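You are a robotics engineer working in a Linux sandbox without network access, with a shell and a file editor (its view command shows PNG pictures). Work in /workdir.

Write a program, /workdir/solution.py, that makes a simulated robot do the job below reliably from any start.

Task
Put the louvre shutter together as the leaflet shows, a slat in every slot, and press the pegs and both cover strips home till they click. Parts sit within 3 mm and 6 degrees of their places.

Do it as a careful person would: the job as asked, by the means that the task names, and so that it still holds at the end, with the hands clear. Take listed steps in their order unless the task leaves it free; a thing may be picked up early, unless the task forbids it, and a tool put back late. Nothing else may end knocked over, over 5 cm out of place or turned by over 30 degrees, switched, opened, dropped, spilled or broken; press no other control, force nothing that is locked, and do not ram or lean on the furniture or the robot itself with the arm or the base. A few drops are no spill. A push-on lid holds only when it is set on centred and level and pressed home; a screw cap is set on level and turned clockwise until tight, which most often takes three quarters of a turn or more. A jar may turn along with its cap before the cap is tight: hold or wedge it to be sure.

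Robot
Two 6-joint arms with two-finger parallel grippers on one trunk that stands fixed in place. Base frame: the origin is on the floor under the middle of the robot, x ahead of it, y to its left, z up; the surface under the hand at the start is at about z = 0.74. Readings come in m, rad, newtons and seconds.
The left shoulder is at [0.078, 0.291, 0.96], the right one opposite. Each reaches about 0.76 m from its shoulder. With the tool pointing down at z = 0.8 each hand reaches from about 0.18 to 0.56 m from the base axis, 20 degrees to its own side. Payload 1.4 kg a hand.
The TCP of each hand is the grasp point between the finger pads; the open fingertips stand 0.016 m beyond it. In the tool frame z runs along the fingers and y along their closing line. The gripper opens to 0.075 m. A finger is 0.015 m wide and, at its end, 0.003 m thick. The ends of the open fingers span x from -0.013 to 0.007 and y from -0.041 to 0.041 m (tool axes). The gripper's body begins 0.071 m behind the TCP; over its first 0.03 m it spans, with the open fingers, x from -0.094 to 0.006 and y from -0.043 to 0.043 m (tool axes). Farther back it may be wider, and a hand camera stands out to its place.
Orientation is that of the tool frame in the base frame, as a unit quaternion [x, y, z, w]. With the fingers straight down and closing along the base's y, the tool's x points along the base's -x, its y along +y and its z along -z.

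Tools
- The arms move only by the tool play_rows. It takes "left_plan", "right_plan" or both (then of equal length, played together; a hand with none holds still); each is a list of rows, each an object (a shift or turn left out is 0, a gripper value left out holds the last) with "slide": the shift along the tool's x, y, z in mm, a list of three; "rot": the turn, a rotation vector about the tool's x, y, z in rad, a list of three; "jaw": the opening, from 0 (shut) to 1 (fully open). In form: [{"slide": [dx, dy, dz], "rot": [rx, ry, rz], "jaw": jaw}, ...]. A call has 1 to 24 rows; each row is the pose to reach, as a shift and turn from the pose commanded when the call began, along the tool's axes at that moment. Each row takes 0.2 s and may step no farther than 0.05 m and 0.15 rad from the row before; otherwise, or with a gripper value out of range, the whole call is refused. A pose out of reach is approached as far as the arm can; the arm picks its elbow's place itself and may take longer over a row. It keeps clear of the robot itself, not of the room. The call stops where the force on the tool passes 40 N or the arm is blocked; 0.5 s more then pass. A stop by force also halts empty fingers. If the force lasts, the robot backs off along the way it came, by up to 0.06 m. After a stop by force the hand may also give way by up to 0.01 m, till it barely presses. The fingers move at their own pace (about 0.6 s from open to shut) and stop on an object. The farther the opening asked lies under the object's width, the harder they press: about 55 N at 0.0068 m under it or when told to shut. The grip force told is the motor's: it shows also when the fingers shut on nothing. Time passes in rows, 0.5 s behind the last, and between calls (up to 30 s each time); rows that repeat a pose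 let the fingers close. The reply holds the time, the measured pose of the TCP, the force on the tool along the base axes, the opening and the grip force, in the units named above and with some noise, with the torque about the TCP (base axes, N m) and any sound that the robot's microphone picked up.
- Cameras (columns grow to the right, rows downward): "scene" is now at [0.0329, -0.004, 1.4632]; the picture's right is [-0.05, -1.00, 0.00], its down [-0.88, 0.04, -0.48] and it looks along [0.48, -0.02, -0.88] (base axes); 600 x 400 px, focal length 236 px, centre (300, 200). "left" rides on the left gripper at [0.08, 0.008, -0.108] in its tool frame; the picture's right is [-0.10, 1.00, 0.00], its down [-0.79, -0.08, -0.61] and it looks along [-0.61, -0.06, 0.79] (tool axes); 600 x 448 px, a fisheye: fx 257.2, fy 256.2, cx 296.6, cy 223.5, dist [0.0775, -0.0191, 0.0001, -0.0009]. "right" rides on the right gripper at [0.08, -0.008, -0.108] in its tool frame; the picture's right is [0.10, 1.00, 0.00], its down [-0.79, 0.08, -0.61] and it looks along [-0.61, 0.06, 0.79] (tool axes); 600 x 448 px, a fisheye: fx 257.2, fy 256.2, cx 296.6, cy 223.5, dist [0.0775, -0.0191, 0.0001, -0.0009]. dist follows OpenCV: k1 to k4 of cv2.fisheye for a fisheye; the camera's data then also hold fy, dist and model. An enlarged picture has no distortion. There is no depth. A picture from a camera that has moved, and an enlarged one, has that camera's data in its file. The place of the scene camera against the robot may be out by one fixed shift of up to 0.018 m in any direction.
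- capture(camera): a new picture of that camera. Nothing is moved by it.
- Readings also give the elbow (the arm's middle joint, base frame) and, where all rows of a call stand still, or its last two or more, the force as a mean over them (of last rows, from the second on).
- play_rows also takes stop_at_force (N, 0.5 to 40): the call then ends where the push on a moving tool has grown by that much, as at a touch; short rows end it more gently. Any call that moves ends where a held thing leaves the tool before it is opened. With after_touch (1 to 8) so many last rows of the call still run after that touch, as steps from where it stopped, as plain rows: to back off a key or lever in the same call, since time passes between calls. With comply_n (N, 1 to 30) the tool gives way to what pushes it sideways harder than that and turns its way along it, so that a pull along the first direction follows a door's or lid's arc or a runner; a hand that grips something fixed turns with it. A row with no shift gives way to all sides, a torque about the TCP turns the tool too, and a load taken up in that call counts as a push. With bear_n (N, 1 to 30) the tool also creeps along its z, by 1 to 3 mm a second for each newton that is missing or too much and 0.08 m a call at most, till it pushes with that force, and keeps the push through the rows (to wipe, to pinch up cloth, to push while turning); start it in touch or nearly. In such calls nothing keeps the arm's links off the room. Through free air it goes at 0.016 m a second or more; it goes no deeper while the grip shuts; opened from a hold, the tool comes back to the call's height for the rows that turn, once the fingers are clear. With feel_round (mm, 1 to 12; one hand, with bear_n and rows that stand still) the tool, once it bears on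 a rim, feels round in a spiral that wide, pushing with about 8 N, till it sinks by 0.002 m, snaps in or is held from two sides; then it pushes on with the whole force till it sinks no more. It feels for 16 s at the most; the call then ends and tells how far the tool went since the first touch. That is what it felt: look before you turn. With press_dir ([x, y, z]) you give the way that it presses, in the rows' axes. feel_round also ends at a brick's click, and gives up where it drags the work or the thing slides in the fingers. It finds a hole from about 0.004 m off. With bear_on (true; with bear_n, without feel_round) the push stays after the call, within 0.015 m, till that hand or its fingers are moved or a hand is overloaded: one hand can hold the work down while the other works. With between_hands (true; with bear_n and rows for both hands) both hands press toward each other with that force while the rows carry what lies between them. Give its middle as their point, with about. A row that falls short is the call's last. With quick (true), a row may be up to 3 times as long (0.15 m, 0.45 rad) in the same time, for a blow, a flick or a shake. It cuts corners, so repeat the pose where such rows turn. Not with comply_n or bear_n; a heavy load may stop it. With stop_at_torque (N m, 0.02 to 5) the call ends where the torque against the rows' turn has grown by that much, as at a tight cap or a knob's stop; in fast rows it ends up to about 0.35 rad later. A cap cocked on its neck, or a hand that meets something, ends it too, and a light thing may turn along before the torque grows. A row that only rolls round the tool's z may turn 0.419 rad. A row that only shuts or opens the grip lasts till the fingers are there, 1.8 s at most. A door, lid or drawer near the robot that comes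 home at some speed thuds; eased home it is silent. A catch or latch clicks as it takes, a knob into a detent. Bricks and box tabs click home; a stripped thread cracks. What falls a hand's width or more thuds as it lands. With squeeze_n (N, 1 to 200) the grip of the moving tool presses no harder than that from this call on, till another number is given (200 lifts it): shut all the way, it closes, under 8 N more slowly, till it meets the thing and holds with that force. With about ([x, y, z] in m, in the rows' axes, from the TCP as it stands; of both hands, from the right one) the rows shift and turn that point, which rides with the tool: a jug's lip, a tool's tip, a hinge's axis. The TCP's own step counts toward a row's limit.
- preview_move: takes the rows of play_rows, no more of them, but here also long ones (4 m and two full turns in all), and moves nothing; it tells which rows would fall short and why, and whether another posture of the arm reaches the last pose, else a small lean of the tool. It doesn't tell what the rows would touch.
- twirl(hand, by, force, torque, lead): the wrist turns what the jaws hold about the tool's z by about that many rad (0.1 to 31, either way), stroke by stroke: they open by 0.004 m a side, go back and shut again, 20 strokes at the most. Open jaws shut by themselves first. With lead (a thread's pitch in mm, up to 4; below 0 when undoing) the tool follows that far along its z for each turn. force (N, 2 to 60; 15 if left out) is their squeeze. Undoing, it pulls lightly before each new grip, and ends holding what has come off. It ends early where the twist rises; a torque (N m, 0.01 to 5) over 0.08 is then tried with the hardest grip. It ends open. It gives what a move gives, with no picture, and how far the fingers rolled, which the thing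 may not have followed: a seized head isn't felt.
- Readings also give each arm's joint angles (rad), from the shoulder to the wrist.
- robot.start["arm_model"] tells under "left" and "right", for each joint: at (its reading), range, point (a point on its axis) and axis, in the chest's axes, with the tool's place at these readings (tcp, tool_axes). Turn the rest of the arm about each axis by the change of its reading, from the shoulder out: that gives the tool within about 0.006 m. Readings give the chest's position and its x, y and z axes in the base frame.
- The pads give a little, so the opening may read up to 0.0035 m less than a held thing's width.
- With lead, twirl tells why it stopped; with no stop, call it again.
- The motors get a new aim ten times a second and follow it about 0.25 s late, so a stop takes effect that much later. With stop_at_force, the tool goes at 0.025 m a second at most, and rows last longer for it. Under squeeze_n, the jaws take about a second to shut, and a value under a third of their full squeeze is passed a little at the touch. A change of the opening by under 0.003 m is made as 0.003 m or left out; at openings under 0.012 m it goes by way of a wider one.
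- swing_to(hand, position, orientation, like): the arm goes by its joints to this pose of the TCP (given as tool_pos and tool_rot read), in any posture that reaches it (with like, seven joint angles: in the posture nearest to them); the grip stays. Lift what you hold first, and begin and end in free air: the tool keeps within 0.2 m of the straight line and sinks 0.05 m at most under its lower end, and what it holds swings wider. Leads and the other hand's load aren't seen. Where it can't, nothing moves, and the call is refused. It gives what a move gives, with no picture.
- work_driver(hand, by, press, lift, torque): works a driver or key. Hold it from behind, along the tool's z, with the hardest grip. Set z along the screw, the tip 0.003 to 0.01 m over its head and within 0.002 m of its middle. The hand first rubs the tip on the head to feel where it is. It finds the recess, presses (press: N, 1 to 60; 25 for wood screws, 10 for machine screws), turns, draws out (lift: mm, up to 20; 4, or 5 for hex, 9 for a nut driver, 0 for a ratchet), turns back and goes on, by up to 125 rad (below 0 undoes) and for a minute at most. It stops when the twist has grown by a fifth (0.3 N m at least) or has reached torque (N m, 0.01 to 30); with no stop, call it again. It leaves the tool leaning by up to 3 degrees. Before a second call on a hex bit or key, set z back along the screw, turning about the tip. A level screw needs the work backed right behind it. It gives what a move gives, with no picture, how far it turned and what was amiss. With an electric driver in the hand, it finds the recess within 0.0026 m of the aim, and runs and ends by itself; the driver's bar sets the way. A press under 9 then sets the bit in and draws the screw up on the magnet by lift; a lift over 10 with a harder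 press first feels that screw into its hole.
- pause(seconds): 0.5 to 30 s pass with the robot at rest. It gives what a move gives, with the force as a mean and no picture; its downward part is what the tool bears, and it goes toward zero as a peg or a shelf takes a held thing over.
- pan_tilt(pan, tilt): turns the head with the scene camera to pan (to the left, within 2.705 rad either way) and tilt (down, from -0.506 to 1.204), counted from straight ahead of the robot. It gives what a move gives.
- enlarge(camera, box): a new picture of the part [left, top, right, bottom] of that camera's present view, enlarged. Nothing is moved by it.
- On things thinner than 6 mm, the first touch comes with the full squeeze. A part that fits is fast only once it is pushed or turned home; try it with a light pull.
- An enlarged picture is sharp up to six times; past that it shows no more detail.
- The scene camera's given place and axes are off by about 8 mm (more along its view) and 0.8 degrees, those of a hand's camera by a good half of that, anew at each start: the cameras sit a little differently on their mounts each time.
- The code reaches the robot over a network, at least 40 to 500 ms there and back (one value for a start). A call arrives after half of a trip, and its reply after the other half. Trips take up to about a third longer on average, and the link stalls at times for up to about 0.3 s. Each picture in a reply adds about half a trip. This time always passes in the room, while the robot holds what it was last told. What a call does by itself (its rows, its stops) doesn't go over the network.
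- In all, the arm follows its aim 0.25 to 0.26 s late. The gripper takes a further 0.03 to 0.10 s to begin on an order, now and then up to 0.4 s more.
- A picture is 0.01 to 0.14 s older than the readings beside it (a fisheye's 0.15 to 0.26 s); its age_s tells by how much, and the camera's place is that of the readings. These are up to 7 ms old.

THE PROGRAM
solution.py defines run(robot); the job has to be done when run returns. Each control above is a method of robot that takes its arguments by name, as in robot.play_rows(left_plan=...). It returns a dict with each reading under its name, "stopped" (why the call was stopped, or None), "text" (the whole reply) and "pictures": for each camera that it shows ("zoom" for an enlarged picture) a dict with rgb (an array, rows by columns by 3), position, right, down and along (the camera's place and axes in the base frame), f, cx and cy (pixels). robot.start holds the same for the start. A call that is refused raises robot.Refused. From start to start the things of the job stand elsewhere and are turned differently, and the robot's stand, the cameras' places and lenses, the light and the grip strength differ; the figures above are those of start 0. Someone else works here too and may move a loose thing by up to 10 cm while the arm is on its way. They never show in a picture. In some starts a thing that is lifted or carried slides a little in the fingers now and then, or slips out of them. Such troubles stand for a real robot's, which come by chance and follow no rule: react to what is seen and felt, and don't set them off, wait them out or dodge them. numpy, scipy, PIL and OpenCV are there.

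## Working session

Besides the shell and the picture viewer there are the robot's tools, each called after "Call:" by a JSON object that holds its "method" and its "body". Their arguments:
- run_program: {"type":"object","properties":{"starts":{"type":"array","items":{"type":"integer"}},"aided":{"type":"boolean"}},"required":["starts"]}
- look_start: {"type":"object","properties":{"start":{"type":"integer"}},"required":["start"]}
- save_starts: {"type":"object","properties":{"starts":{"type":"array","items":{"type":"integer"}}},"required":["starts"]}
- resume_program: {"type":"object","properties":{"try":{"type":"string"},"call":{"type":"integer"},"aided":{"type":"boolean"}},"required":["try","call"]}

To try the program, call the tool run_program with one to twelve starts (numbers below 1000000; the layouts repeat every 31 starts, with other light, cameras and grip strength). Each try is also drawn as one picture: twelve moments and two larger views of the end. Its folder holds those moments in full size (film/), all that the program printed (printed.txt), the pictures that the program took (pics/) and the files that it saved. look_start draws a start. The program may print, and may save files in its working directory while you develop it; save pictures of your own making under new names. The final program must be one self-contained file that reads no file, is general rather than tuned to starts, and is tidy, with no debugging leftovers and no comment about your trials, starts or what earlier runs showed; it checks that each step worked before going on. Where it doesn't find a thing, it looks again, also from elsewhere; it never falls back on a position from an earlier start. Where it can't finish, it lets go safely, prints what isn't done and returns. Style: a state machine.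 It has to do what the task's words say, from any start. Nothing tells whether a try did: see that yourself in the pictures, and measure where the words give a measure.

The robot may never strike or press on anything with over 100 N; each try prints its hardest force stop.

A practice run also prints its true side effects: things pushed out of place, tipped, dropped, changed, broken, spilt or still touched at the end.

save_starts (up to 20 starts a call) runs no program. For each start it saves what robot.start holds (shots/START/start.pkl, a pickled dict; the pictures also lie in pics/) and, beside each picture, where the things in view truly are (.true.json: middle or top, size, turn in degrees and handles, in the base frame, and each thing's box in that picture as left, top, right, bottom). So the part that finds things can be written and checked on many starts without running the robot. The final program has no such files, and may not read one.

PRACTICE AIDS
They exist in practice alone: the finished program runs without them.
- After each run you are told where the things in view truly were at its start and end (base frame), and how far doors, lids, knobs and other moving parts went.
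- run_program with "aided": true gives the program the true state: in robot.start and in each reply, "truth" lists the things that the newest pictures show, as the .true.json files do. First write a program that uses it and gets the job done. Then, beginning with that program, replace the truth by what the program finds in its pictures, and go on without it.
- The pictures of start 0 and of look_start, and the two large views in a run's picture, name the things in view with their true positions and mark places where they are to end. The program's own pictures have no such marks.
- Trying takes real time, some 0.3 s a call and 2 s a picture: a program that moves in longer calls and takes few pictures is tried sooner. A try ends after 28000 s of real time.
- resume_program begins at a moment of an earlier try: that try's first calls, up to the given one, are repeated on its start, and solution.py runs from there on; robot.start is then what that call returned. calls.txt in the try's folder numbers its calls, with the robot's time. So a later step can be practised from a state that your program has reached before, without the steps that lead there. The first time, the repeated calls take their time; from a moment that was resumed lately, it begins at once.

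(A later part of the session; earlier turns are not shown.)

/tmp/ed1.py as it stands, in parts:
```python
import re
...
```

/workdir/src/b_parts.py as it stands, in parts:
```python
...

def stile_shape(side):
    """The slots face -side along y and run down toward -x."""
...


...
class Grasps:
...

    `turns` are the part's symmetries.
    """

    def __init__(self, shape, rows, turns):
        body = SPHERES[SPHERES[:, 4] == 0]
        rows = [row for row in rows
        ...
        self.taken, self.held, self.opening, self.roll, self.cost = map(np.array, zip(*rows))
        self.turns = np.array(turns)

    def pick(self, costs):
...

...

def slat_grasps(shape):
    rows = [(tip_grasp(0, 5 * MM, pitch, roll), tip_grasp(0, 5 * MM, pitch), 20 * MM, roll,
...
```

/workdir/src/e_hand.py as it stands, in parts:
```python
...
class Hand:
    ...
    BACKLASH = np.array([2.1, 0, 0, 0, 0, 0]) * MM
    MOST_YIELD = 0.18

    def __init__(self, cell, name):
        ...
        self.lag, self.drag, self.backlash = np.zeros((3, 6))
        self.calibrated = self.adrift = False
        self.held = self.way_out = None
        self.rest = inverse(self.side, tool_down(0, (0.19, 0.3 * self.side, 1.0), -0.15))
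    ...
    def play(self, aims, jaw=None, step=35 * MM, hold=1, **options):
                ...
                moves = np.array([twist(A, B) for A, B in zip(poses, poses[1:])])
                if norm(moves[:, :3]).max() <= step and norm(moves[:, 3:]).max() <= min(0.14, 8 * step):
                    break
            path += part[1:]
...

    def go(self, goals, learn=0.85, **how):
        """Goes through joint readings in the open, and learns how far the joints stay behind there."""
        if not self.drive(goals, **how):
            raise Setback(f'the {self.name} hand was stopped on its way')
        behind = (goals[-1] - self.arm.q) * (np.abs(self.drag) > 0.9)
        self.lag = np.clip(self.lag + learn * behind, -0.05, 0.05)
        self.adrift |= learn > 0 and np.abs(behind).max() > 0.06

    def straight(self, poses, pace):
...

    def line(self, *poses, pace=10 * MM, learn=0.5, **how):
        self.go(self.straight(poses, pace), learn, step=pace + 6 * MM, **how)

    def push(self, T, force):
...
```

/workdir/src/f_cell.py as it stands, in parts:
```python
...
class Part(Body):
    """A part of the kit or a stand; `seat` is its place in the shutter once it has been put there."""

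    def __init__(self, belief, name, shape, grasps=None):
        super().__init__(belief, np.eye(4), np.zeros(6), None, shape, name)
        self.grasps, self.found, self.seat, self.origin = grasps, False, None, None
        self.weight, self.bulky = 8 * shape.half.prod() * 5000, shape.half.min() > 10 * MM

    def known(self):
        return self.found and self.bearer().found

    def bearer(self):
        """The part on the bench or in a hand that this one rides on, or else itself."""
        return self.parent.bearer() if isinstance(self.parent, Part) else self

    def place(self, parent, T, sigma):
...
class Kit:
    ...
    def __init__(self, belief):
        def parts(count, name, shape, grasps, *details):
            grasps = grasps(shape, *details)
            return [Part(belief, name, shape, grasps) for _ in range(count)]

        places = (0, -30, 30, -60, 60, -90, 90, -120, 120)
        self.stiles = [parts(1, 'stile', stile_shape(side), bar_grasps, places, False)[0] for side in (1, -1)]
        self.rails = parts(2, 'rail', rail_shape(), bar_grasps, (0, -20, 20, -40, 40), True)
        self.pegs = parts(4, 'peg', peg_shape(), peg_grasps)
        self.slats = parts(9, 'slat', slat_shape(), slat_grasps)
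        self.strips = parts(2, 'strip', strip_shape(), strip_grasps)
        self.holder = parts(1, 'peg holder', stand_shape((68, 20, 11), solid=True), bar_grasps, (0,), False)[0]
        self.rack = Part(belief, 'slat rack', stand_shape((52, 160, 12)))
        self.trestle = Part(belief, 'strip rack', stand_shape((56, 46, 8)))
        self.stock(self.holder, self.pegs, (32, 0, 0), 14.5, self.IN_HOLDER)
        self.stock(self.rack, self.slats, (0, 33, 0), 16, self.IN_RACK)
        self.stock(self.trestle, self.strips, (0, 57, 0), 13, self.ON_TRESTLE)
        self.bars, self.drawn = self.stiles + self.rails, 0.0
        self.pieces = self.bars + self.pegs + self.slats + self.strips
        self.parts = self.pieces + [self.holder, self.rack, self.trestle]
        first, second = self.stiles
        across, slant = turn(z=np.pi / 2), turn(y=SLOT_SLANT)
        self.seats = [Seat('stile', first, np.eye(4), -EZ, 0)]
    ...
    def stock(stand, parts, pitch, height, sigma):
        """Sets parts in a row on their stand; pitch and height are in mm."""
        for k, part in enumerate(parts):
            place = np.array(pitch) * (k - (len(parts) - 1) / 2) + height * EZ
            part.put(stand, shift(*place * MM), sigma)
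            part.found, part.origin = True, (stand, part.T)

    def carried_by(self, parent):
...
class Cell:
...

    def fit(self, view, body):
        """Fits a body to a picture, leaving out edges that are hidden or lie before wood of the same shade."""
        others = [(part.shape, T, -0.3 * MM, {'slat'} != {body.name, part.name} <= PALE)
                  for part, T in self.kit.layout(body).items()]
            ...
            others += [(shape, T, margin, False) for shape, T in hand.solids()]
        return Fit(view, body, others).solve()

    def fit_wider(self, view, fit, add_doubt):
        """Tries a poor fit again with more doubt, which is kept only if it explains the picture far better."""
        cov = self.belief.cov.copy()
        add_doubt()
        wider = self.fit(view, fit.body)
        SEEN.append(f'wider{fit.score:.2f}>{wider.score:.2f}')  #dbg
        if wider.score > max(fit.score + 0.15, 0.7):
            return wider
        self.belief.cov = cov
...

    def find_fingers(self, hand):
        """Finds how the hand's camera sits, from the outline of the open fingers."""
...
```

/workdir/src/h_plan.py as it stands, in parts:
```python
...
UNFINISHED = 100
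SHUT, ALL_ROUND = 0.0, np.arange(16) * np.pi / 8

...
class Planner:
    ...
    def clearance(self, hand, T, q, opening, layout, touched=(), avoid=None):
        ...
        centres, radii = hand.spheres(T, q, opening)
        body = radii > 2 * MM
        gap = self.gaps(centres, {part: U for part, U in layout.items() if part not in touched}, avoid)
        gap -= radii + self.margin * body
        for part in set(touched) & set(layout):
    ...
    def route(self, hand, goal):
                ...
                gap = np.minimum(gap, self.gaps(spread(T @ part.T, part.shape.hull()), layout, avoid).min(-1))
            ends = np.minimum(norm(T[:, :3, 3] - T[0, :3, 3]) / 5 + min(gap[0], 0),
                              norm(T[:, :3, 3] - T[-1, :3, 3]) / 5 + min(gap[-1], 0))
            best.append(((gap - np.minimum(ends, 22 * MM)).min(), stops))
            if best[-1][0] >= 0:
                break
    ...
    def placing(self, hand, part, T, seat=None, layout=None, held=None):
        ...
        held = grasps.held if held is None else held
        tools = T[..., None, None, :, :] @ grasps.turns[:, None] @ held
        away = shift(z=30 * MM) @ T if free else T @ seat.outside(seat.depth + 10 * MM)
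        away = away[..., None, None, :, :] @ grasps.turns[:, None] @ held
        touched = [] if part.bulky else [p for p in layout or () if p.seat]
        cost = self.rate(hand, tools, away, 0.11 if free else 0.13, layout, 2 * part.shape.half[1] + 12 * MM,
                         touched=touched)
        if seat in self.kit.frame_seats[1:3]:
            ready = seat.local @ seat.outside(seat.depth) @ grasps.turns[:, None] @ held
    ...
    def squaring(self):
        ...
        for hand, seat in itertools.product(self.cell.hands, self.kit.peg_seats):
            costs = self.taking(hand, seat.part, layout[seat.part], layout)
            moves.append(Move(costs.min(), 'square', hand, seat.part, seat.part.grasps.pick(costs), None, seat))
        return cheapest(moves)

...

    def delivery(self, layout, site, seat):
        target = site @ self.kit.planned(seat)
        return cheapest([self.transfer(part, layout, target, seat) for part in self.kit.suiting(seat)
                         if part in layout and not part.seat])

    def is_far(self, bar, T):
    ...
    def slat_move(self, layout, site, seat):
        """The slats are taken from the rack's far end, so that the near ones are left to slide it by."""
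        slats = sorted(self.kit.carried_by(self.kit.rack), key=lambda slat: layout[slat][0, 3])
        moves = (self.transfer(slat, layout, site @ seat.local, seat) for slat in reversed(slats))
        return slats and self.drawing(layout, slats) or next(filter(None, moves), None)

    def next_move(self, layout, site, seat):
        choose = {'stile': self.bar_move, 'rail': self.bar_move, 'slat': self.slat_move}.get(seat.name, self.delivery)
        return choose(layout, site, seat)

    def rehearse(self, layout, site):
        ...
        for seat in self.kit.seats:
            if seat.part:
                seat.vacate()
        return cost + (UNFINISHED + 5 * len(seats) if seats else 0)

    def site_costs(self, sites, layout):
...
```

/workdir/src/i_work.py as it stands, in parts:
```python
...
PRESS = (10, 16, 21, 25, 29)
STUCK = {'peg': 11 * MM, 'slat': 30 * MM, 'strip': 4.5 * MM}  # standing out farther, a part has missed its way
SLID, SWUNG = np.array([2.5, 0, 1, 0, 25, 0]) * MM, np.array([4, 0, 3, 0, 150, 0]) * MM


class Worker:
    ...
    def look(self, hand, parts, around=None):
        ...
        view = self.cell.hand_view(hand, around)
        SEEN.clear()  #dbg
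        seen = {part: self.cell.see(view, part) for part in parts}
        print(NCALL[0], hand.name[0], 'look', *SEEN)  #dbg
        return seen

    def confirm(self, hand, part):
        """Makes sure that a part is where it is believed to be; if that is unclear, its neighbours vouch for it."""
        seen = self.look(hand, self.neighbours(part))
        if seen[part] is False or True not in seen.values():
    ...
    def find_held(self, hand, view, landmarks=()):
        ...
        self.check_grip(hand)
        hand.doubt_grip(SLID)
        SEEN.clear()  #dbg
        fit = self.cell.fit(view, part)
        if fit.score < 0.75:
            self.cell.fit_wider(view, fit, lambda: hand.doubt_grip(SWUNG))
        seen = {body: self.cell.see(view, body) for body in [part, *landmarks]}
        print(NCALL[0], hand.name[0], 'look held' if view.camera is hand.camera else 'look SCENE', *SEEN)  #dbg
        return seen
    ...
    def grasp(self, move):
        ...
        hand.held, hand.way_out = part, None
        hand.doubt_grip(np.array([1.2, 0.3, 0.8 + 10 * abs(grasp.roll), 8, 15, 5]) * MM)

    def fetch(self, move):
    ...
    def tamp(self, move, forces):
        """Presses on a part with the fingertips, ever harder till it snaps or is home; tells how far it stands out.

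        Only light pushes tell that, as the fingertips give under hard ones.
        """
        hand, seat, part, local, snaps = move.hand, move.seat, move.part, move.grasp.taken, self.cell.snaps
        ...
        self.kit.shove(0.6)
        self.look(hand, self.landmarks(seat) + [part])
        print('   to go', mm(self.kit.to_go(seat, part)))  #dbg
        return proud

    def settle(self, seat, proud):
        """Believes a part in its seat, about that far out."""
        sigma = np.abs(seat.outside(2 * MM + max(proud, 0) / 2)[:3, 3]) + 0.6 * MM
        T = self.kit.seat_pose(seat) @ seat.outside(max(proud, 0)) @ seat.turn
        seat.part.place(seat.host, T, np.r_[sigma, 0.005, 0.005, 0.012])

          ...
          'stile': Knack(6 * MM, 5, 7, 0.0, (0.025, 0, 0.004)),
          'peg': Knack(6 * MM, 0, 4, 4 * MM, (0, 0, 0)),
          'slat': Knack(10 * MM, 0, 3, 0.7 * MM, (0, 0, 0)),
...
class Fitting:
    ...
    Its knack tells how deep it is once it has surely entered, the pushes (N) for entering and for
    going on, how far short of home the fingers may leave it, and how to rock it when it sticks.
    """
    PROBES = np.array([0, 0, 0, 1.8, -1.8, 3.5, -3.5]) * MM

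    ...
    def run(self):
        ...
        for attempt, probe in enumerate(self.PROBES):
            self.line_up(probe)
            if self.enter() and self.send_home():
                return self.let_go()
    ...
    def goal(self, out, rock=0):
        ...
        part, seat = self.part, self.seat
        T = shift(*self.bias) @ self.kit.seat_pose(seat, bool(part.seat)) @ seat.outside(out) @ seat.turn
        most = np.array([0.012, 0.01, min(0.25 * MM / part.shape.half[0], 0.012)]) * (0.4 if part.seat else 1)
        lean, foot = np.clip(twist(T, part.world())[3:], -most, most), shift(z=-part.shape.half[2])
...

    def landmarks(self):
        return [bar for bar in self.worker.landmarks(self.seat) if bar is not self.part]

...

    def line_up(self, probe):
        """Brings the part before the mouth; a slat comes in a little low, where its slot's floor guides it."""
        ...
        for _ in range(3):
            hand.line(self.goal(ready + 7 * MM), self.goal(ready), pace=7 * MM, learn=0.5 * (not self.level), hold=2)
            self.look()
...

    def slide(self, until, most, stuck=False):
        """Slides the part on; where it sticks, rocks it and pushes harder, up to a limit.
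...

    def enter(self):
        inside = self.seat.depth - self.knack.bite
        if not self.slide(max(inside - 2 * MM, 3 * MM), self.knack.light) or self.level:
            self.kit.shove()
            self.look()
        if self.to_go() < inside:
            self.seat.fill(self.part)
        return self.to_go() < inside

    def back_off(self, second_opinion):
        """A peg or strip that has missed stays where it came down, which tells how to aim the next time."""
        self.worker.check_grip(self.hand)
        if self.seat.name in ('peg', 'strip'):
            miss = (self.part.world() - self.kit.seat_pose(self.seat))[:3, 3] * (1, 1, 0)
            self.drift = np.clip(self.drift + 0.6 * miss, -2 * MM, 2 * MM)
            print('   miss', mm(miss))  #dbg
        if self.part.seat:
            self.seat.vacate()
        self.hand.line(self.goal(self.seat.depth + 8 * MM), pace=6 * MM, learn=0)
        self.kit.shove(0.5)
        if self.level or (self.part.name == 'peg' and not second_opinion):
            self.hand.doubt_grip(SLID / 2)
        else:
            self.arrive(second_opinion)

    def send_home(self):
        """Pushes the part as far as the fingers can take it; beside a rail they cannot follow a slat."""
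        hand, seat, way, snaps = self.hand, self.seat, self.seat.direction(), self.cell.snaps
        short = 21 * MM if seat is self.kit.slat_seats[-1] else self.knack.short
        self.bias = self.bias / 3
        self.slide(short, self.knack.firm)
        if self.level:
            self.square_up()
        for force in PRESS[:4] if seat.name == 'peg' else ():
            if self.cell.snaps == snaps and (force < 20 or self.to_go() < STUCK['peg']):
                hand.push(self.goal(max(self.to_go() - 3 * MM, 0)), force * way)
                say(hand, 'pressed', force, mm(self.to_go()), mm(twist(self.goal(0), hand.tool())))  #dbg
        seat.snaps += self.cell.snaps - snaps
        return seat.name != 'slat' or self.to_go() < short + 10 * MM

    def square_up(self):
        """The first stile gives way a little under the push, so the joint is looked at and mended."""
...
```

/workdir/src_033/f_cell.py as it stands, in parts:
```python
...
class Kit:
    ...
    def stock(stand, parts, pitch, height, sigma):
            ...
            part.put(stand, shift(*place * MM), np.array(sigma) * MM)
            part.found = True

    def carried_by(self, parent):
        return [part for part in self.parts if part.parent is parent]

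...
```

```bash
cd /workdir; cp -r src src_035; cat > /tmp/e14a.py <<'E'
exec(open('/tmp/ed1.py').read())
# ---- hand
sub('e_hand.py',"""    MOST_YIELD = 0.18
""","""    LEARNING = np.array([0.15, 0.15, 0.12, 0.15, 0.3, 0.3])
    MOST_YIELD, MOST_SWING = 0.18, 0.12
""")
sub('e_hand.py',"""        self.calibrated = self.adrift = False
""","""        self.calibrated, self.adrift, self.lessons = False, False, 0
""")
sub('e_hand.py',"""                if norm(moves[:, :3]).max() <= step and norm(moves[:, 3:]).max() <= min(0.14, 8 * step):
""","""                if (norm(moves[:, :3]).max() <= step and norm(moves[:, 3:]).max() <= min(0.14, 8 * step)
                        and np.abs(b - a).max() <= count * self.MOST_SWING):
""")
sub('e_hand.py',"""            self.adrift = False
        give""","""            self.adrift, self.lessons = False, 0
        give""")
sub('e_hand.py','''    def go(self, goals, learn=0.85, **how):
        """Goes through joint readings in the open, and learns how far the joints stay behind there."""
        if not self.drive(goals, **how):
            raise Setback(f'the {self.name} hand was stopped on its way')
        behind = (goals[-1] - self.arm.q) * (np.abs(self.drag) > 0.9)
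        self.lag = np.clip(self.lag + learn * behind, -0.05, 0.05)
        self.adrift |= learn > 0 and np.abs(behind).max() > 0.06
''','''    def go(self, goals, free=True, **how):
        """Goes through joint readings; in free air, it learns how far the joints stay behind."""
        if not self.drive(goals, **how):
            raise Setback(f'the {self.name} hand was stopped on its way')
        if free:
            behind = (goals[-1] - self.arm.q) * (np.abs(self.drag) > 0.9)
            self.lessons += 1
            self.lag = np.clip(self.lag + np.maximum(self.LEARNING, 1 / self.lessons) * behind, -0.05, 0.05)
            self.adrift |= np.abs(behind).max() > 0.06
''')
sub('e_hand.py',"""    def line(self, *poses, pace=10 * MM, learn=0.5, **how):
        self.go(self.straight(poses, pace), learn, step=pace + 6 * MM, **how)
""","""    def line(self, *poses, pace=10 * MM, **how):
        self.go(self.straight(poses, pace), step=pace + 6 * MM, **how)
""")
sub('i_work.py',"learn=0.5 * (not self.level)","free=not self.level")
sub('i_work.py',"learn=0","free=False",0)
# ---- grasps
sub('b_parts.py','''    `turns` are the part's symmetries.
    """

    def __init__(self, shape, rows, turns):
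''','''    `turns` are the part's symmetries. The fingers can follow it into its seat up to `short` from home.
    """

    def __init__(self, shape, rows, turns, short=0.0):
''')
sub('b_parts.py',"        self.turns = np.array(turns)\n","        self.turns, self.short = np.array(turns), short\n")
s=open('/workdir/src/b_parts.py').read(); s=s[:s.index('def slat_grasps')]+'''def slat_grasps(shape, astray=False):
    """A slat is held by its faces; one that has fallen flat has to be taken by its edges."""
    rows = [(tip_grasp(0, 5 * MM, pitch, roll), tip_grasp(0, 5 * MM, pitch), 20 * MM, roll,
             2 * abs(pitch) + 3 * abs(roll)) for pitch in (0, -0.2, 0.2, -0.4) for roll in (0, -0.1, 0.1)]
    if not astray:
        return Grasps(shape, rows, [np.eye(4), HALF_TURN])
    rows += [(turn(x=np.pi / 2) @ tip_grasp(x * MM, -1.2 * MM, pitch),) * 2
             + (42 * MM, 0, 1 + abs(pitch) + abs(x) / 50) for x in (0, -25, 25) for pitch in (0, -0.25, 0.25, -0.5)]
    return Grasps(shape, rows, [np.eye(4), HALF_TURN, turn(x=np.pi), turn(y=np.pi)], 25 * MM)


def peg_grasps(shape, astray=False):
    """A peg is held by its head; on one that has fallen over, the fingers lean toward its tip."""
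    tools = {pitch: tip_grasp(0, 12.5 * MM, pitch) for pitch in (0, -0.2, -0.35, -0.5, -0.62)}
    rows = [(T, T, 20 * MM, 0, 3 * pitch * pitch) for pitch, T in tools.items()]
    for pitch in (-0.85, -0.72, -0.6, 0.5, 0.6) if astray else ():
        T = turn(y=-np.sign(pitch) * np.pi / 2) @ tip_grasp(np.sign(pitch) * 12 * MM, -3.5 * MM, pitch)
        rows.append((T, T, 20 * MM, 0, 1))
    return Grasps(shape, rows, [turn(z=yaw) for yaw in np.arange(18) * np.pi / 9], 8 * MM * astray)


def strip_grasps(shape, astray=False):
    """A strip is best held where one of its ends lies just below the camera; a fallen one leaves less room."""
    costs = {-60: 0, -45: 0.1, -80: 0.5, -30: 0.6, 0: 2.5, 30: 3, 60: 3.5}
    rows = [(tip_grasp(x * MM, z * MM, pitch),) * 2 + (opening * MM, 0, cost + 2 * pitch * pitch + (z > 0))
            for z, opening in ((-2.5, 38), (0.5, 32))[:1 + astray]
            for x, cost in costs.items() for pitch in (0, -0.2, 0.2, -0.35, -0.5, -0.62)]
    return Grasps(shape, rows, [np.eye(4), HALF_TURN])
'''; open('/workdir/src/b_parts.py','w').write(s)
# ---- cell
sub('f_cell.py','''    """A part of the kit or a stand; `seat` is its place in the shutter once it has been put there."""

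    def __init__(self, belief, name, shape, grasps=None):
        super().__init__(belief, np.eye(4), np.zeros(6), None, shape, name)
        self.grasps, self.found, self.seat, self.origin = grasps, False, None, None
        self.weight, self.bulky = 8 * shape.half.prod() * 5000, shape.half.min() > 10 * MM
''','''    """A part of the kit or a stand; `seat` is its place in the shutter once it has been put there.

    A small part is `astray` when it was found off its stand, and is then taken with other grasps.
    """

    def __init__(self, belief, name, shape, *ways):
        super().__init__(belief, np.eye(4), np.zeros(6), None, shape, name)
        self.ways, self.found, self.astray, self.seat, self.origin = ways, False, False, None, None
        self.weight, self.bulky = 8 * shape.half.prod() * 5000, shape.half.min() > 10 * MM

    @property
    def grasps(self):
        return self.ways[self.astray]
''')
sub('f_cell.py','''        def parts(count, name, shape, grasps, *details):
            grasps = grasps(shape, *details)
            return [Part(belief, name, shape, grasps) for _ in range(count)]

        places = (0, -30, 30, -60, 60, -90, 90, -120, 120)
        self.stiles = [parts(1, 'stile', stile_shape(side), bar_grasps, places, False)[0] for side in (1, -1)]
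        self.rails = parts(2, 'rail', rail_shape(), bar_grasps, (0, -20, 20, -40, 40), True)
        self.pegs = parts(4, 'peg', peg_shape(), peg_grasps)
        self.slats = parts(9, 'slat', slat_shape(), slat_grasps)
        self.strips = parts(2, 'strip', strip_shape(), strip_grasps)
        self.holder = parts(1, 'peg holder', stand_shape((68, 20, 11), solid=True), bar_grasps, (0,), False)[0]
        self.rack = Part(belief, 'slat rack', stand_shape((52, 160, 12)))
        self.trestle = Part(belief, 'strip rack', stand_shape((56, 46, 8)))
        self.stock(self.holder, self.pegs, (32, 0, 0), 14.5, self.IN_HOLDER)
        self.stock(self.rack, self.slats, (0, 33, 0), 16, self.IN_RACK)
        self.stock(self.trestle, self.strips, (0, 57, 0), 13, self.ON_TRESTLE)
        self.bars, self.drawn = self.stiles + self.rails, 0.0
        self.pieces = self.bars + self.pegs + self.slats + self.strips
        self.parts = self.pieces + [self.holder, self.rack, self.trestle]
        first, second = self.stiles
''','''        def bar(name, shape, places, symmetric=False):
            return Part(belief, name, shape, bar_grasps(shape, places, symmetric))

        def small(count, name, shape, grasps):
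            ways = grasps(shape), grasps(shape, astray=True)
            return [Part(belief, name, shape, *ways) for _ in range(count)]

        self.stiles = [bar('stile', stile_shape(side), (0, -30, 30, -60, 60, -90, 90, -120, 120)) for side in (1, -1)]
        self.rails = [bar('rail', rail_shape(), (0, -20, 20, -40, 40), symmetric=True) for _ in range(2)]
        self.pegs = small(4, 'peg', peg_shape(), peg_grasps)
        self.slats = small(9, 'slat', slat_shape(), slat_grasps)
        self.strips = small(2, 'strip', strip_shape(), strip_grasps)
        self.holder = bar('peg holder', stand_shape((68, 20, 11), solid=True), (0,))
        self.rack = Part(belief, 'slat rack', stand_shape((52, 160, 12)))
        self.trestle = Part(belief, 'strip rack', stand_shape((56, 46, 8)))
        self.stocks = {'peg': self.stock(self.holder, self.pegs, (32, 0, 0), 14.5, self.IN_HOLDER),
                       'slat': self.stock(self.rack, self.slats, (0, 33, 0), 16, self.IN_RACK),
                       'strip': self.stock(self.trestle, self.strips, (0, 57, 0), 13, self.ON_TRESTLE)}
        self.bars, self.drawn = self.stiles + self.rails, 0.0
        self.pieces = self.bars + self.pegs + self.slats + self.strips
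        self.parts = self.pieces + [self.holder, self.rack, self.trestle]
        first, second = self.stiles
        self.frame = Body(belief, np.eye(4), np.zeros(6), first, Shape(np.zeros(3)))
''')
sub('f_cell.py','''        """Sets parts in a row on their stand; pitch and height are in mm."""
''','''        """Sets parts in a row on their stand, with pitch and height in mm; gives the stand, places and doubt."""
''')
sub('f_cell.py','''            part.found, part.origin = True, (stand, part.T)
''','''            part.found = True
        return stand, [part.T for part in parts], sigma

    def missing(self):
        return [part for part in self.pieces if not part.known()]
''')
sub('f_cell.py','''    def fit(self, view, body):
        """Fits a body to a picture, leaving out edges that are hidden or lie before wood of the same shade."""
''','''    def outline(self, view, body):
        """A fit yet to be solved, which leaves out edges that are hidden or lie before wood of the same shade."""
''')
sub('f_cell.py','''        return Fit(view, body, others).solve()

    def fit_wider(self, view, fit, add_doubt):
''','''        return Fit(view, body, others)

    def fit(self, view, body):
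        return self.outline(view, body).solve()

    def fit_wider(self, view, fit, add_doubt, gain=0.15, least=0.7):
''')
sub('f_cell.py',"        if wider.score > max(fit.score + 0.15, 0.7):\n","        if wider.score > max(fit.score + gain, least) and wider.count > fit.count / 2:\n")
sub('f_cell.py','''    def find_fingers(self, hand):''','''    def find_frame(self, view):
        """Fits the frame's bars all at once, allowing for a hard shove; tells whether it has had one."""
        first, frame = self.kit.stiles[0], self.kit.frame
        frame.shape.edges = np.vstack([moved_edges(inv(first.world()) @ bar.world(), self.outline(view, bar).edges)
                                       for bar in self.kit.bars if bar.bearer() is first])
        fit = self.fit(view, frame)
        wider = self.fit_wider(view, fit, lambda: first.shoved(4 * SHOVED), 0.08, 0.55)
        if wider is not fit:
            print('   FRAME FOUND', mm(wider.offset), fit.score, wider.score)  #dbg
            wider.accept()
        return wider is not fit

    def see_all(self, view, parts):
        """Looks for some parts; if a bar of the frame is not seen, the whole frame may have moved."""
        seen = {part: self.see(view, part) for part in parts}
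        if any(seen[part] is False and part.seat and part.bulky for part in parts) and self.find_frame(view):
            seen = {part: self.see(view, part) for part in parts}
        return seen

    def find_fingers(self, hand):''')
sub('b_parts.py','''def stile_shape(side):''','''def moved_edges(T, edges):
    return edges @ T[:3, :3].T + np.outer((1, 0, 0, 0, 0), T[:3, 3])


def stile_shape(side):''')
E
python3 /tmp/e14a.py; grep -n "origin\|\.grasps *=" src/*.py | cut -c1-170
```

```text
src/e_hand.py:111:            part, origin = path[first:first + 24], forward(self.side, self.aim)
src/e_hand.py:112:            moves = [twist(origin, forward(self.side, q)) for q in part]
src/f_cell.py:16:        self.ways, self.found, self.astray, self.seat, self.origin = ways, False, False, None, None
src/h_plan.py:396:        for way in np.array([(0, 0), (0, -35), (-25, -25), (-35, 0)])[:1 if holder.origin else None] * MM:
src/i_work.py:129:        part.origin = part.parent, part.T @ grasp.turn
src/i_work.py:184:            self.release(hand, rack, rack.world() @ slat.origin[1], Kit.IN_RACK)
src/j_job.py:195:                stand, T = hand.held.origin
```

```bash
cd /workdir; cat > /tmp/e14b.py <<'E'
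exec(open('/tmp/ed1.py').read())
sub('b_parts.py',"tip_grasp(np.sign(pitch) * 12 * MM, -3.5 * MM, pitch)","tip_grasp(np.sign(pitch) * 12 * MM, -3.2 * MM, pitch)")
# ---- worker
sub('i_work.py',"""        seen = {part: self.cell.see(view, part) for part in parts}
        print(NCALL[0], hand.name[0], 'look', *SEEN)  #dbg
""","""        seen = self.cell.see_all(view, parts)
        print(NCALL[0], hand.name[0], 'look', *SEEN)  #dbg
""")
sub('i_work.py',"""        hand.doubt_grip(SLID)
        SEEN.clear()  #dbg
        fit = self.cell.fit(view, part)
        if fit.score < 0.75:
            self.cell.fit_wider(view, fit, lambda: hand.doubt_grip(SWUNG))
        seen = {body: self.cell.see(view, body) for body in [part, *landmarks]}
""","""        SEEN.clear()  #dbg
        if part.name != 'peg' or self.cell.fit(view, part).score < 0.85:
            hand.doubt_grip(SLID)
        fit = self.cell.fit(view, part)
        if fit.score < 0.75:
            self.cell.fit_wider(view, fit, lambda: hand.doubt_grip(SWUNG))
        seen = self.cell.see_all(view, [part, *landmarks])
""")
sub('i_work.py',"""            hand.line(goal(clear - 2 * MM), goal(0), pace=6 * MM, free=False)
""","""            hand.line(goal(clear - 2 * MM), goal(0), pace=6 * MM, force=-1.2 * EZ * part.astray, free=False)
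""")
sub('i_work.py',"""        hand.doubt_grip(np.array([1.2, 0.3, 0.8 + 10 * abs(grasp.roll), 8, 15, 5]) * MM)
""","""        hand.doubt_grip(np.array([1.2, 0.3, 0.8 + 10 * abs(grasp.roll), 8, 15, 5]) * MM * (1 + part.astray))
""")
sub('i_work.py','''        """Presses on a part with the fingertips, ever harder till it snaps or is home; tells how far it stands out.

        Only light pushes tell that, as the fingertips give under hard ones.
        """''','''        """Presses on a part with the fingertips, ever harder till it snaps or is home.

        Tells how far it stands out, by the light pushes, as the fingertips give under hard ones.
        Where they slip off a slat, the picture has to tell.
        """''')
sub('i_work.py',"""        self.look(hand, self.landmarks(seat) + [part])
        print('   to go', mm(self.kit.to_go(seat, part)))  #dbg
        return proud
""","""        seen = self.look(hand, self.landmarks(seat) + [part])[part]
        print('   to go', mm(self.kit.to_go(seat, part)))  #dbg
        return self.kit.to_go(seat, part) if proud < SUNK and seen and seat.name == 'slat' else proud
""")
sub('i_work.py',"""STUCK = {'peg': 11 * MM, 'slat': 30 * MM, 'strip': 4.5 * MM}  # standing out farther, a part has missed its way
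""","""STUCK = {'peg': 11 * MM, 'slat': 30 * MM, 'strip': 4.5 * MM}  # standing out farther, a part has missed its way
SUNK = -4.5 * MM  # fingers that go deeper than this have not met the part
""")
sub('i_work.py','''        """Believes a part in its seat, about that far out."""
''','''        """Believes a part in its seat, about that far out."""
        if seat.part.astray:
            seat.part.astray, seat.turn = False, np.eye(4)
''')
sub('i_work.py',"""          'peg': Knack(6 * MM, 0, 4, 4 * MM, (0, 0, 0)),""","""          'peg': Knack(8 * MM, 0, 4, 4 * MM, (0, 0, 0)),""")
sub('i_work.py','''    going on, how far short of home the fingers may leave it, and how to rock it when it sticks.
    """''','''    going on, how far short of home the fingers may leave it, and how to rock it when it sticks.
    `bias` is how far aside the part is meant to go, and `drift` how far aside the arm is seen to trail.
    """''')
sub('i_work.py',"""            self.line_up(probe)
""","""            self.line_up(probe, low=(3.5 if attempt % 2 else 2.3) * MM)
""")
sub('i_work.py',"""        T = shift(*self.bias) @ self.kit.seat_pose(seat, bool(part.seat)) @ seat.outside(out) @ seat.turn
""","""        T = shift(*self.bias - self.drift) @ self.kit.seat_pose(seat, bool(part.seat)) @ seat.outside(out) @ seat.turn
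""")
sub('i_work.py','''    def landmarks(self):
        return [bar for bar in self.worker''','''    def across(self, vector):
        way = self.seat.direction()
        return (vector - way * (vector @ way)) * (1, 1, not self.level)

    def miss(self):
        """How far the part is beside the line along which it is meant to go."""
        return self.across((self.hand.tool() - self.goal(0))[:3, 3] - self.drift)

    def aim_off(self, share):
        self.drift = np.clip(self.drift + share * self.miss(), -4 * MM, 4 * MM)

    def landmarks(self):
        return [bar for bar in self.worker''')
s=open('/workdir/src/i_work.py').read()
a=s.index('    def line_up(self, probe):'); b=s.index('    def slide(self, until')
s=s[:a]+'''    def line_up(self, probe, low):
        """Brings the part before the mouth; a slat comes in a little low, where its slot's floor guides it."""
        hand, slat = self.hand, self.part.name == 'slat'
        ready = self.seat.depth + (6 * MM + low if slat else 4 * MM)
        self.bias = probe * unit(self.across(hand.tool()[:3, 0])) * (not self.level) - low * unit(self.across(EZ)) * slat
        for _ in range(4):
            hand.line(self.goal(ready + 7 * MM), self.goal(ready), pace=7 * MM, free=not self.level, hold=2)
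            self.aim_off(0.4)
            self.look()
            say(hand, 'ready', mm(np.r_[self.miss() @ hand.tool()[:3, :3], self.drift @ hand.tool()[:3, :3]]))  #dbg
            if norm(self.miss()) < (1.8 if slat else 1.3) * MM:
                break
        hand.way_out = [self.goal(ready), shift(z=25 * MM) @ self.goal(ready)]

'''+s[b:]
a=s.index('    def enter(self):'); b=s.index('    def square_up(self):')
s=s[:a]+'''    def enter(self):
        """Tells whether the part goes in; rocking may have walked the fingers down a strip that does not."""
        inside = self.seat.depth - self.knack.bite
        if not self.slide(max(inside - 2 * MM, 3 * MM), self.knack.light) or self.level:
            self.kit.shove()
            if self.part.name == 'strip':
                self.hand.doubt_grip(np.array([1.5, 0, 3, 0, 30, 0]) * MM)
            self.look()
        if self.to_go() < inside:
            self.seat.fill(self.part)
        return self.to_go() < inside

    def feel_top(self):
        """A peg that has missed its hole stands on the stile, which tells how far it reaches out of the fingers."""
        part, way, beyond = self.part, self.seat.direction(), self.seat.depth - self.to_go()
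        H = np.r_[way, np.cross(part.world()[:3, 3], way)] @ (part.jacobian() - self.seat.host.jacobian())
        self.cell.belief.update(H[None] / (1.5 * MM), [-beyond / (1.5 * MM)])

    def back_off(self, second_opinion):
        """A peg or strip that has missed stays where it came down, which tells how to aim the next time."""
        self.worker.check_grip(self.hand)
        if self.seat.name in ('peg', 'strip'):
            print('   miss', mm(self.miss()), mm(self.to_go()))  #dbg
            self.aim_off(0.5)
        if self.seat.name == 'peg' and not self.part.seat:
            self.feel_top()
        if self.part.seat:
            self.seat.vacate()
        self.hand.line(self.goal(self.seat.depth + 8 * MM), pace=6 * MM, free=False)
        self.kit.shove(0.5)
        if self.level or (self.part.name == 'peg' and not second_opinion):
            self.hand.doubt_grip(SLID / 2)
        else:
            self.arrive(second_opinion)

    def send_home(self):
        """Pushes the part as far as the fingers can take it; beside a rail they cannot follow a slat."""
        hand, seat, way, snaps = self.hand, self.seat, self.seat.direction(), self.cell.snaps
        short = max(self.knack.short, self.part.grasps.short, 21 * MM * (seat is self.kit.slat_seats[-1]))
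        self.bias = self.bias / 4
        self.slide(short, self.knack.firm)
        if self.level:
            self.square_up()
        for force in PRESS[:4] if seat.name == 'peg' and not self.part.astray else ():
            if self.cell.snaps == snaps and (force < 20 or self.to_go() < STUCK['peg']):
                hand.push(self.goal(max(self.to_go() - 3 * MM, 0)), force * way)
                say(hand, 'pressed', force, mm(self.to_go()), mm(twist(self.goal(0), hand.tool())))  #dbg
        seat.snaps += self.cell.snaps - snaps
        return seat.snaps or self.to_go() < {'slat': min(short + 10 * MM, 31 * MM), 'peg': 19.5 * MM}.get(seat.name, 1)

'''+s[b:]
open('/workdir/src/i_work.py','w').write(s)
# ---- planner
sub('h_plan.py',"""        body = radii > 2 * MM
""","""        body = radii > 2 * MM
        centres[:, ~body, 2] += 3 * MM * any(part.astray for part in touched)
""")
sub('h_plan.py',"""        \"\"\"The least gap round an arm at N poses; its fingers may be at the touched parts.\"\"\"""",
 """        \"\"\"The least gap round an arm at N poses; its fingers may be at the touched parts, and on what bears a stray.\"\"\"""")
sub('h_plan.py',"""            ends = np.minimum(norm(T[:, :3, 3] - T[0, :3, 3]) / 5 + min(gap[0], 0),
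                              norm(T[:, :3, 3] - T[-1, :3, 3]) / 5 + min(gap[-1], 0))
            best.append(((gap - np.minimum(ends, 22 * MM)).min(), stops))
""","""            ends = np.minimum(norm(T[:, :3, 3] - T[0, :3, 3]) / 4 + min(gap[0], 0),
                              norm(T[:, :3, 3] - T[-1, :3, 3]) / 4 + min(gap[-1], 0))
            best.append(((gap - np.minimum(ends, 28 * MM)).min(), stops))
""")
sub('h_plan.py',"""        tools = T[..., None, None, :, :] @ grasps.turns[:, None] @ held
        away = shift""","""        tools = (T if free else T @ seat.outside(grasps.short))[..., None, None, :, :] @ grasps.turns[:, None] @ held
        away = shift""")
sub('h_plan.py',"""        cost = self.rate(hand, tools, away, 0.11 if free else 0.13, layout, 2 * part.shape.half[1] + 12 * MM,
                         touched=touched)
""","""        opening = 2 * part.shape.half[np.abs(held[:, :3, 1]).argmax(1)] + 12 * MM
        cost = self.rate(hand, tools, away, 0.11 if free else 0.13, layout, opening, touched=touched + [part])
""")
sub('h_plan.py','''    def delivery(self, layout, site, seat):
        target = site @ self.kit.planned(seat)
        return cheapest([self.transfer(part, layout, target, seat) for part in self.kit.suiting(seat)
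                         if part in layout and not part.seat])
''','''    def delivery(self, layout, site, seat, parts=None):
        target = site @ self.kit.planned(seat)
        return cheapest([self.transfer(part, layout, target, seat) for part in parts or self.kit.suiting(seat)
                         if part in layout and not part.seat])

    def laying_back(self, hand):
        """The pose, where it came from or near there, at which a hand can lay down what it holds."""
        part, (stand, T) = hand.held, hand.held.origin
        origin, layout = stand.world() @ T if stand else T, self.kit.layout(part)
        if part not in self.kit.bars:
            return origin
        spots = np.concatenate([[origin], self.buffers])
        spots = spots[self.floor_room(spread(spots, part.shape.rim()), layout) > 6 * MM]
        moved = norm((spots - origin)[:, :2].reshape(-1, 8) * np.tile((0.1, 0.1, 0, 1), 2))
        near = np.argsort(moved)[:500]
        costs = self.placing(hand, part, spots[near], None, layout, inv(part.T)[None])[..., 0] + 20 * moved[near, None]
        if not np.isfinite(costs).any():
            return origin
        spot, end = np.unravel_index(costs.argmin(), costs.shape)
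        return spots[near[spot]] @ part.grasps.turns[end]
''')
sub('h_plan.py','''    def next_move(self, layout, site, seat):
        choose = {'stile': self.bar_move, 'rail': self.bar_move, 'slat': self.slat_move}.get(seat.name, self.delivery)
        return choose(layout, site, seat)
''','''    def stray_move(self, part, layout, site, seat):
        """The move that brings a part that has gone astray to a seat, or else to where it lies better."""
        move = self.delivery(layout, site, seat, [part])
        if move or part.name == 'strip':
            return move
        rest, lying = {p: T for p, T in layout.items() if p is not part}, LYING[part.name]
        spots = self.buffers[::5] @ shift(z=TABLE + part.shape.half[1] - BAR_Z) @ lying
        spots = spots[self.floor_room(spread(spots, block(part.shape.half)), rest) > 30 * MM]
        there = onward = np.inf
        for hand in self.cell.hands:
            first = self.taking(hand, part, layout[part], layout).min(0)
            last = self.placing(hand, part, site @ self.kit.planned(seat), seat, rest).min(0)
            level = part.grasps.turns[(lying @ part.grasps.turns)[:, 2, :3] @ part.grasps.held[-1, :3, 2] < -0.8]
            tools = spots[:, None, None] @ level[:, None] @ part.grasps.held
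            reach = self.rate(hand, tools, shift(z=30 * MM) @ tools, 0.13).min(1)
            there, onward = np.minimum(there, (reach + first).min(1)), np.minimum(onward, (reach + last).min(1))
        for k in np.argsort(there + onward)[:12]:
            if np.isfinite(there + onward)[k] and self.delivery({**rest, part: spots[k]}, site, seat, [part]):
                move = move or self.transfer(part, layout, spots[k])
        return move

    def next_move(self, layout, site, seat):
        """What has gone astray is taken first, as it may lie in the way."""
        moves = (self.stray_move(part, layout, site, seat) for part in self.kit.suiting(seat)
                 if part.astray and part in layout)
        choose = {'stile': self.bar_move, 'rail': self.bar_move, 'slat': self.slat_move}.get(seat.name, self.delivery)
        return next(filter(None, moves), None) or choose(layout, site, seat)

    def lookout(self, point, height, hands):
        """The move that lets one of some hands look at a point from above."""
        moves = []
        for hand in hands:
            cost, local = self.fingering(hand, shift(*point), shift(z=height)[None], np.zeros(1), self.kit.layout())
            moves.append(Move(cost, 'look', hand, None, None, shift(*point) @ local))
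        return cheapest(moves)
''')
sub('h_plan.py',"""        moves = (self.transfer(slat, layout, site @ seat.local, seat) for slat in reversed(slats))
""","""        moves = (self.delivery(layout, site, seat, [slat]) for slat in reversed(slats))
""")
sub('h_plan.py',"""        slats = sorted(self.kit.carried_by(self.kit.rack), key=lambda slat: layout[slat][0, 3])
""","""        slats = sorted(set(self.kit.carried_by(self.kit.rack)) & set(layout), key=lambda slat: layout[slat][0, 3])
""")
sub('h_plan.py',"""            costs = self.taking(hand, seat.part, layout[seat.part], layout)
            moves.append(Move(costs.min(), 'square', hand, seat.part, seat.part.grasps.pick(costs), None, seat))
""","""            if seat.part:
                costs = self.taking(hand, seat.part, layout[seat.part], layout)
                moves.append(Move(costs.min(), 'square', hand, seat.part, seat.part.grasps.pick(costs), None, seat))
""")
sub('h_plan.py',"""SHUT, ALL_ROUND""","""LYING = {'peg': turn(y=np.pi / 2), 'slat': turn(x=np.pi / 2)}
SHUT, ALL_ROUND""")
E
python3 /tmp/e14b.py
```

```text
(no output)
```

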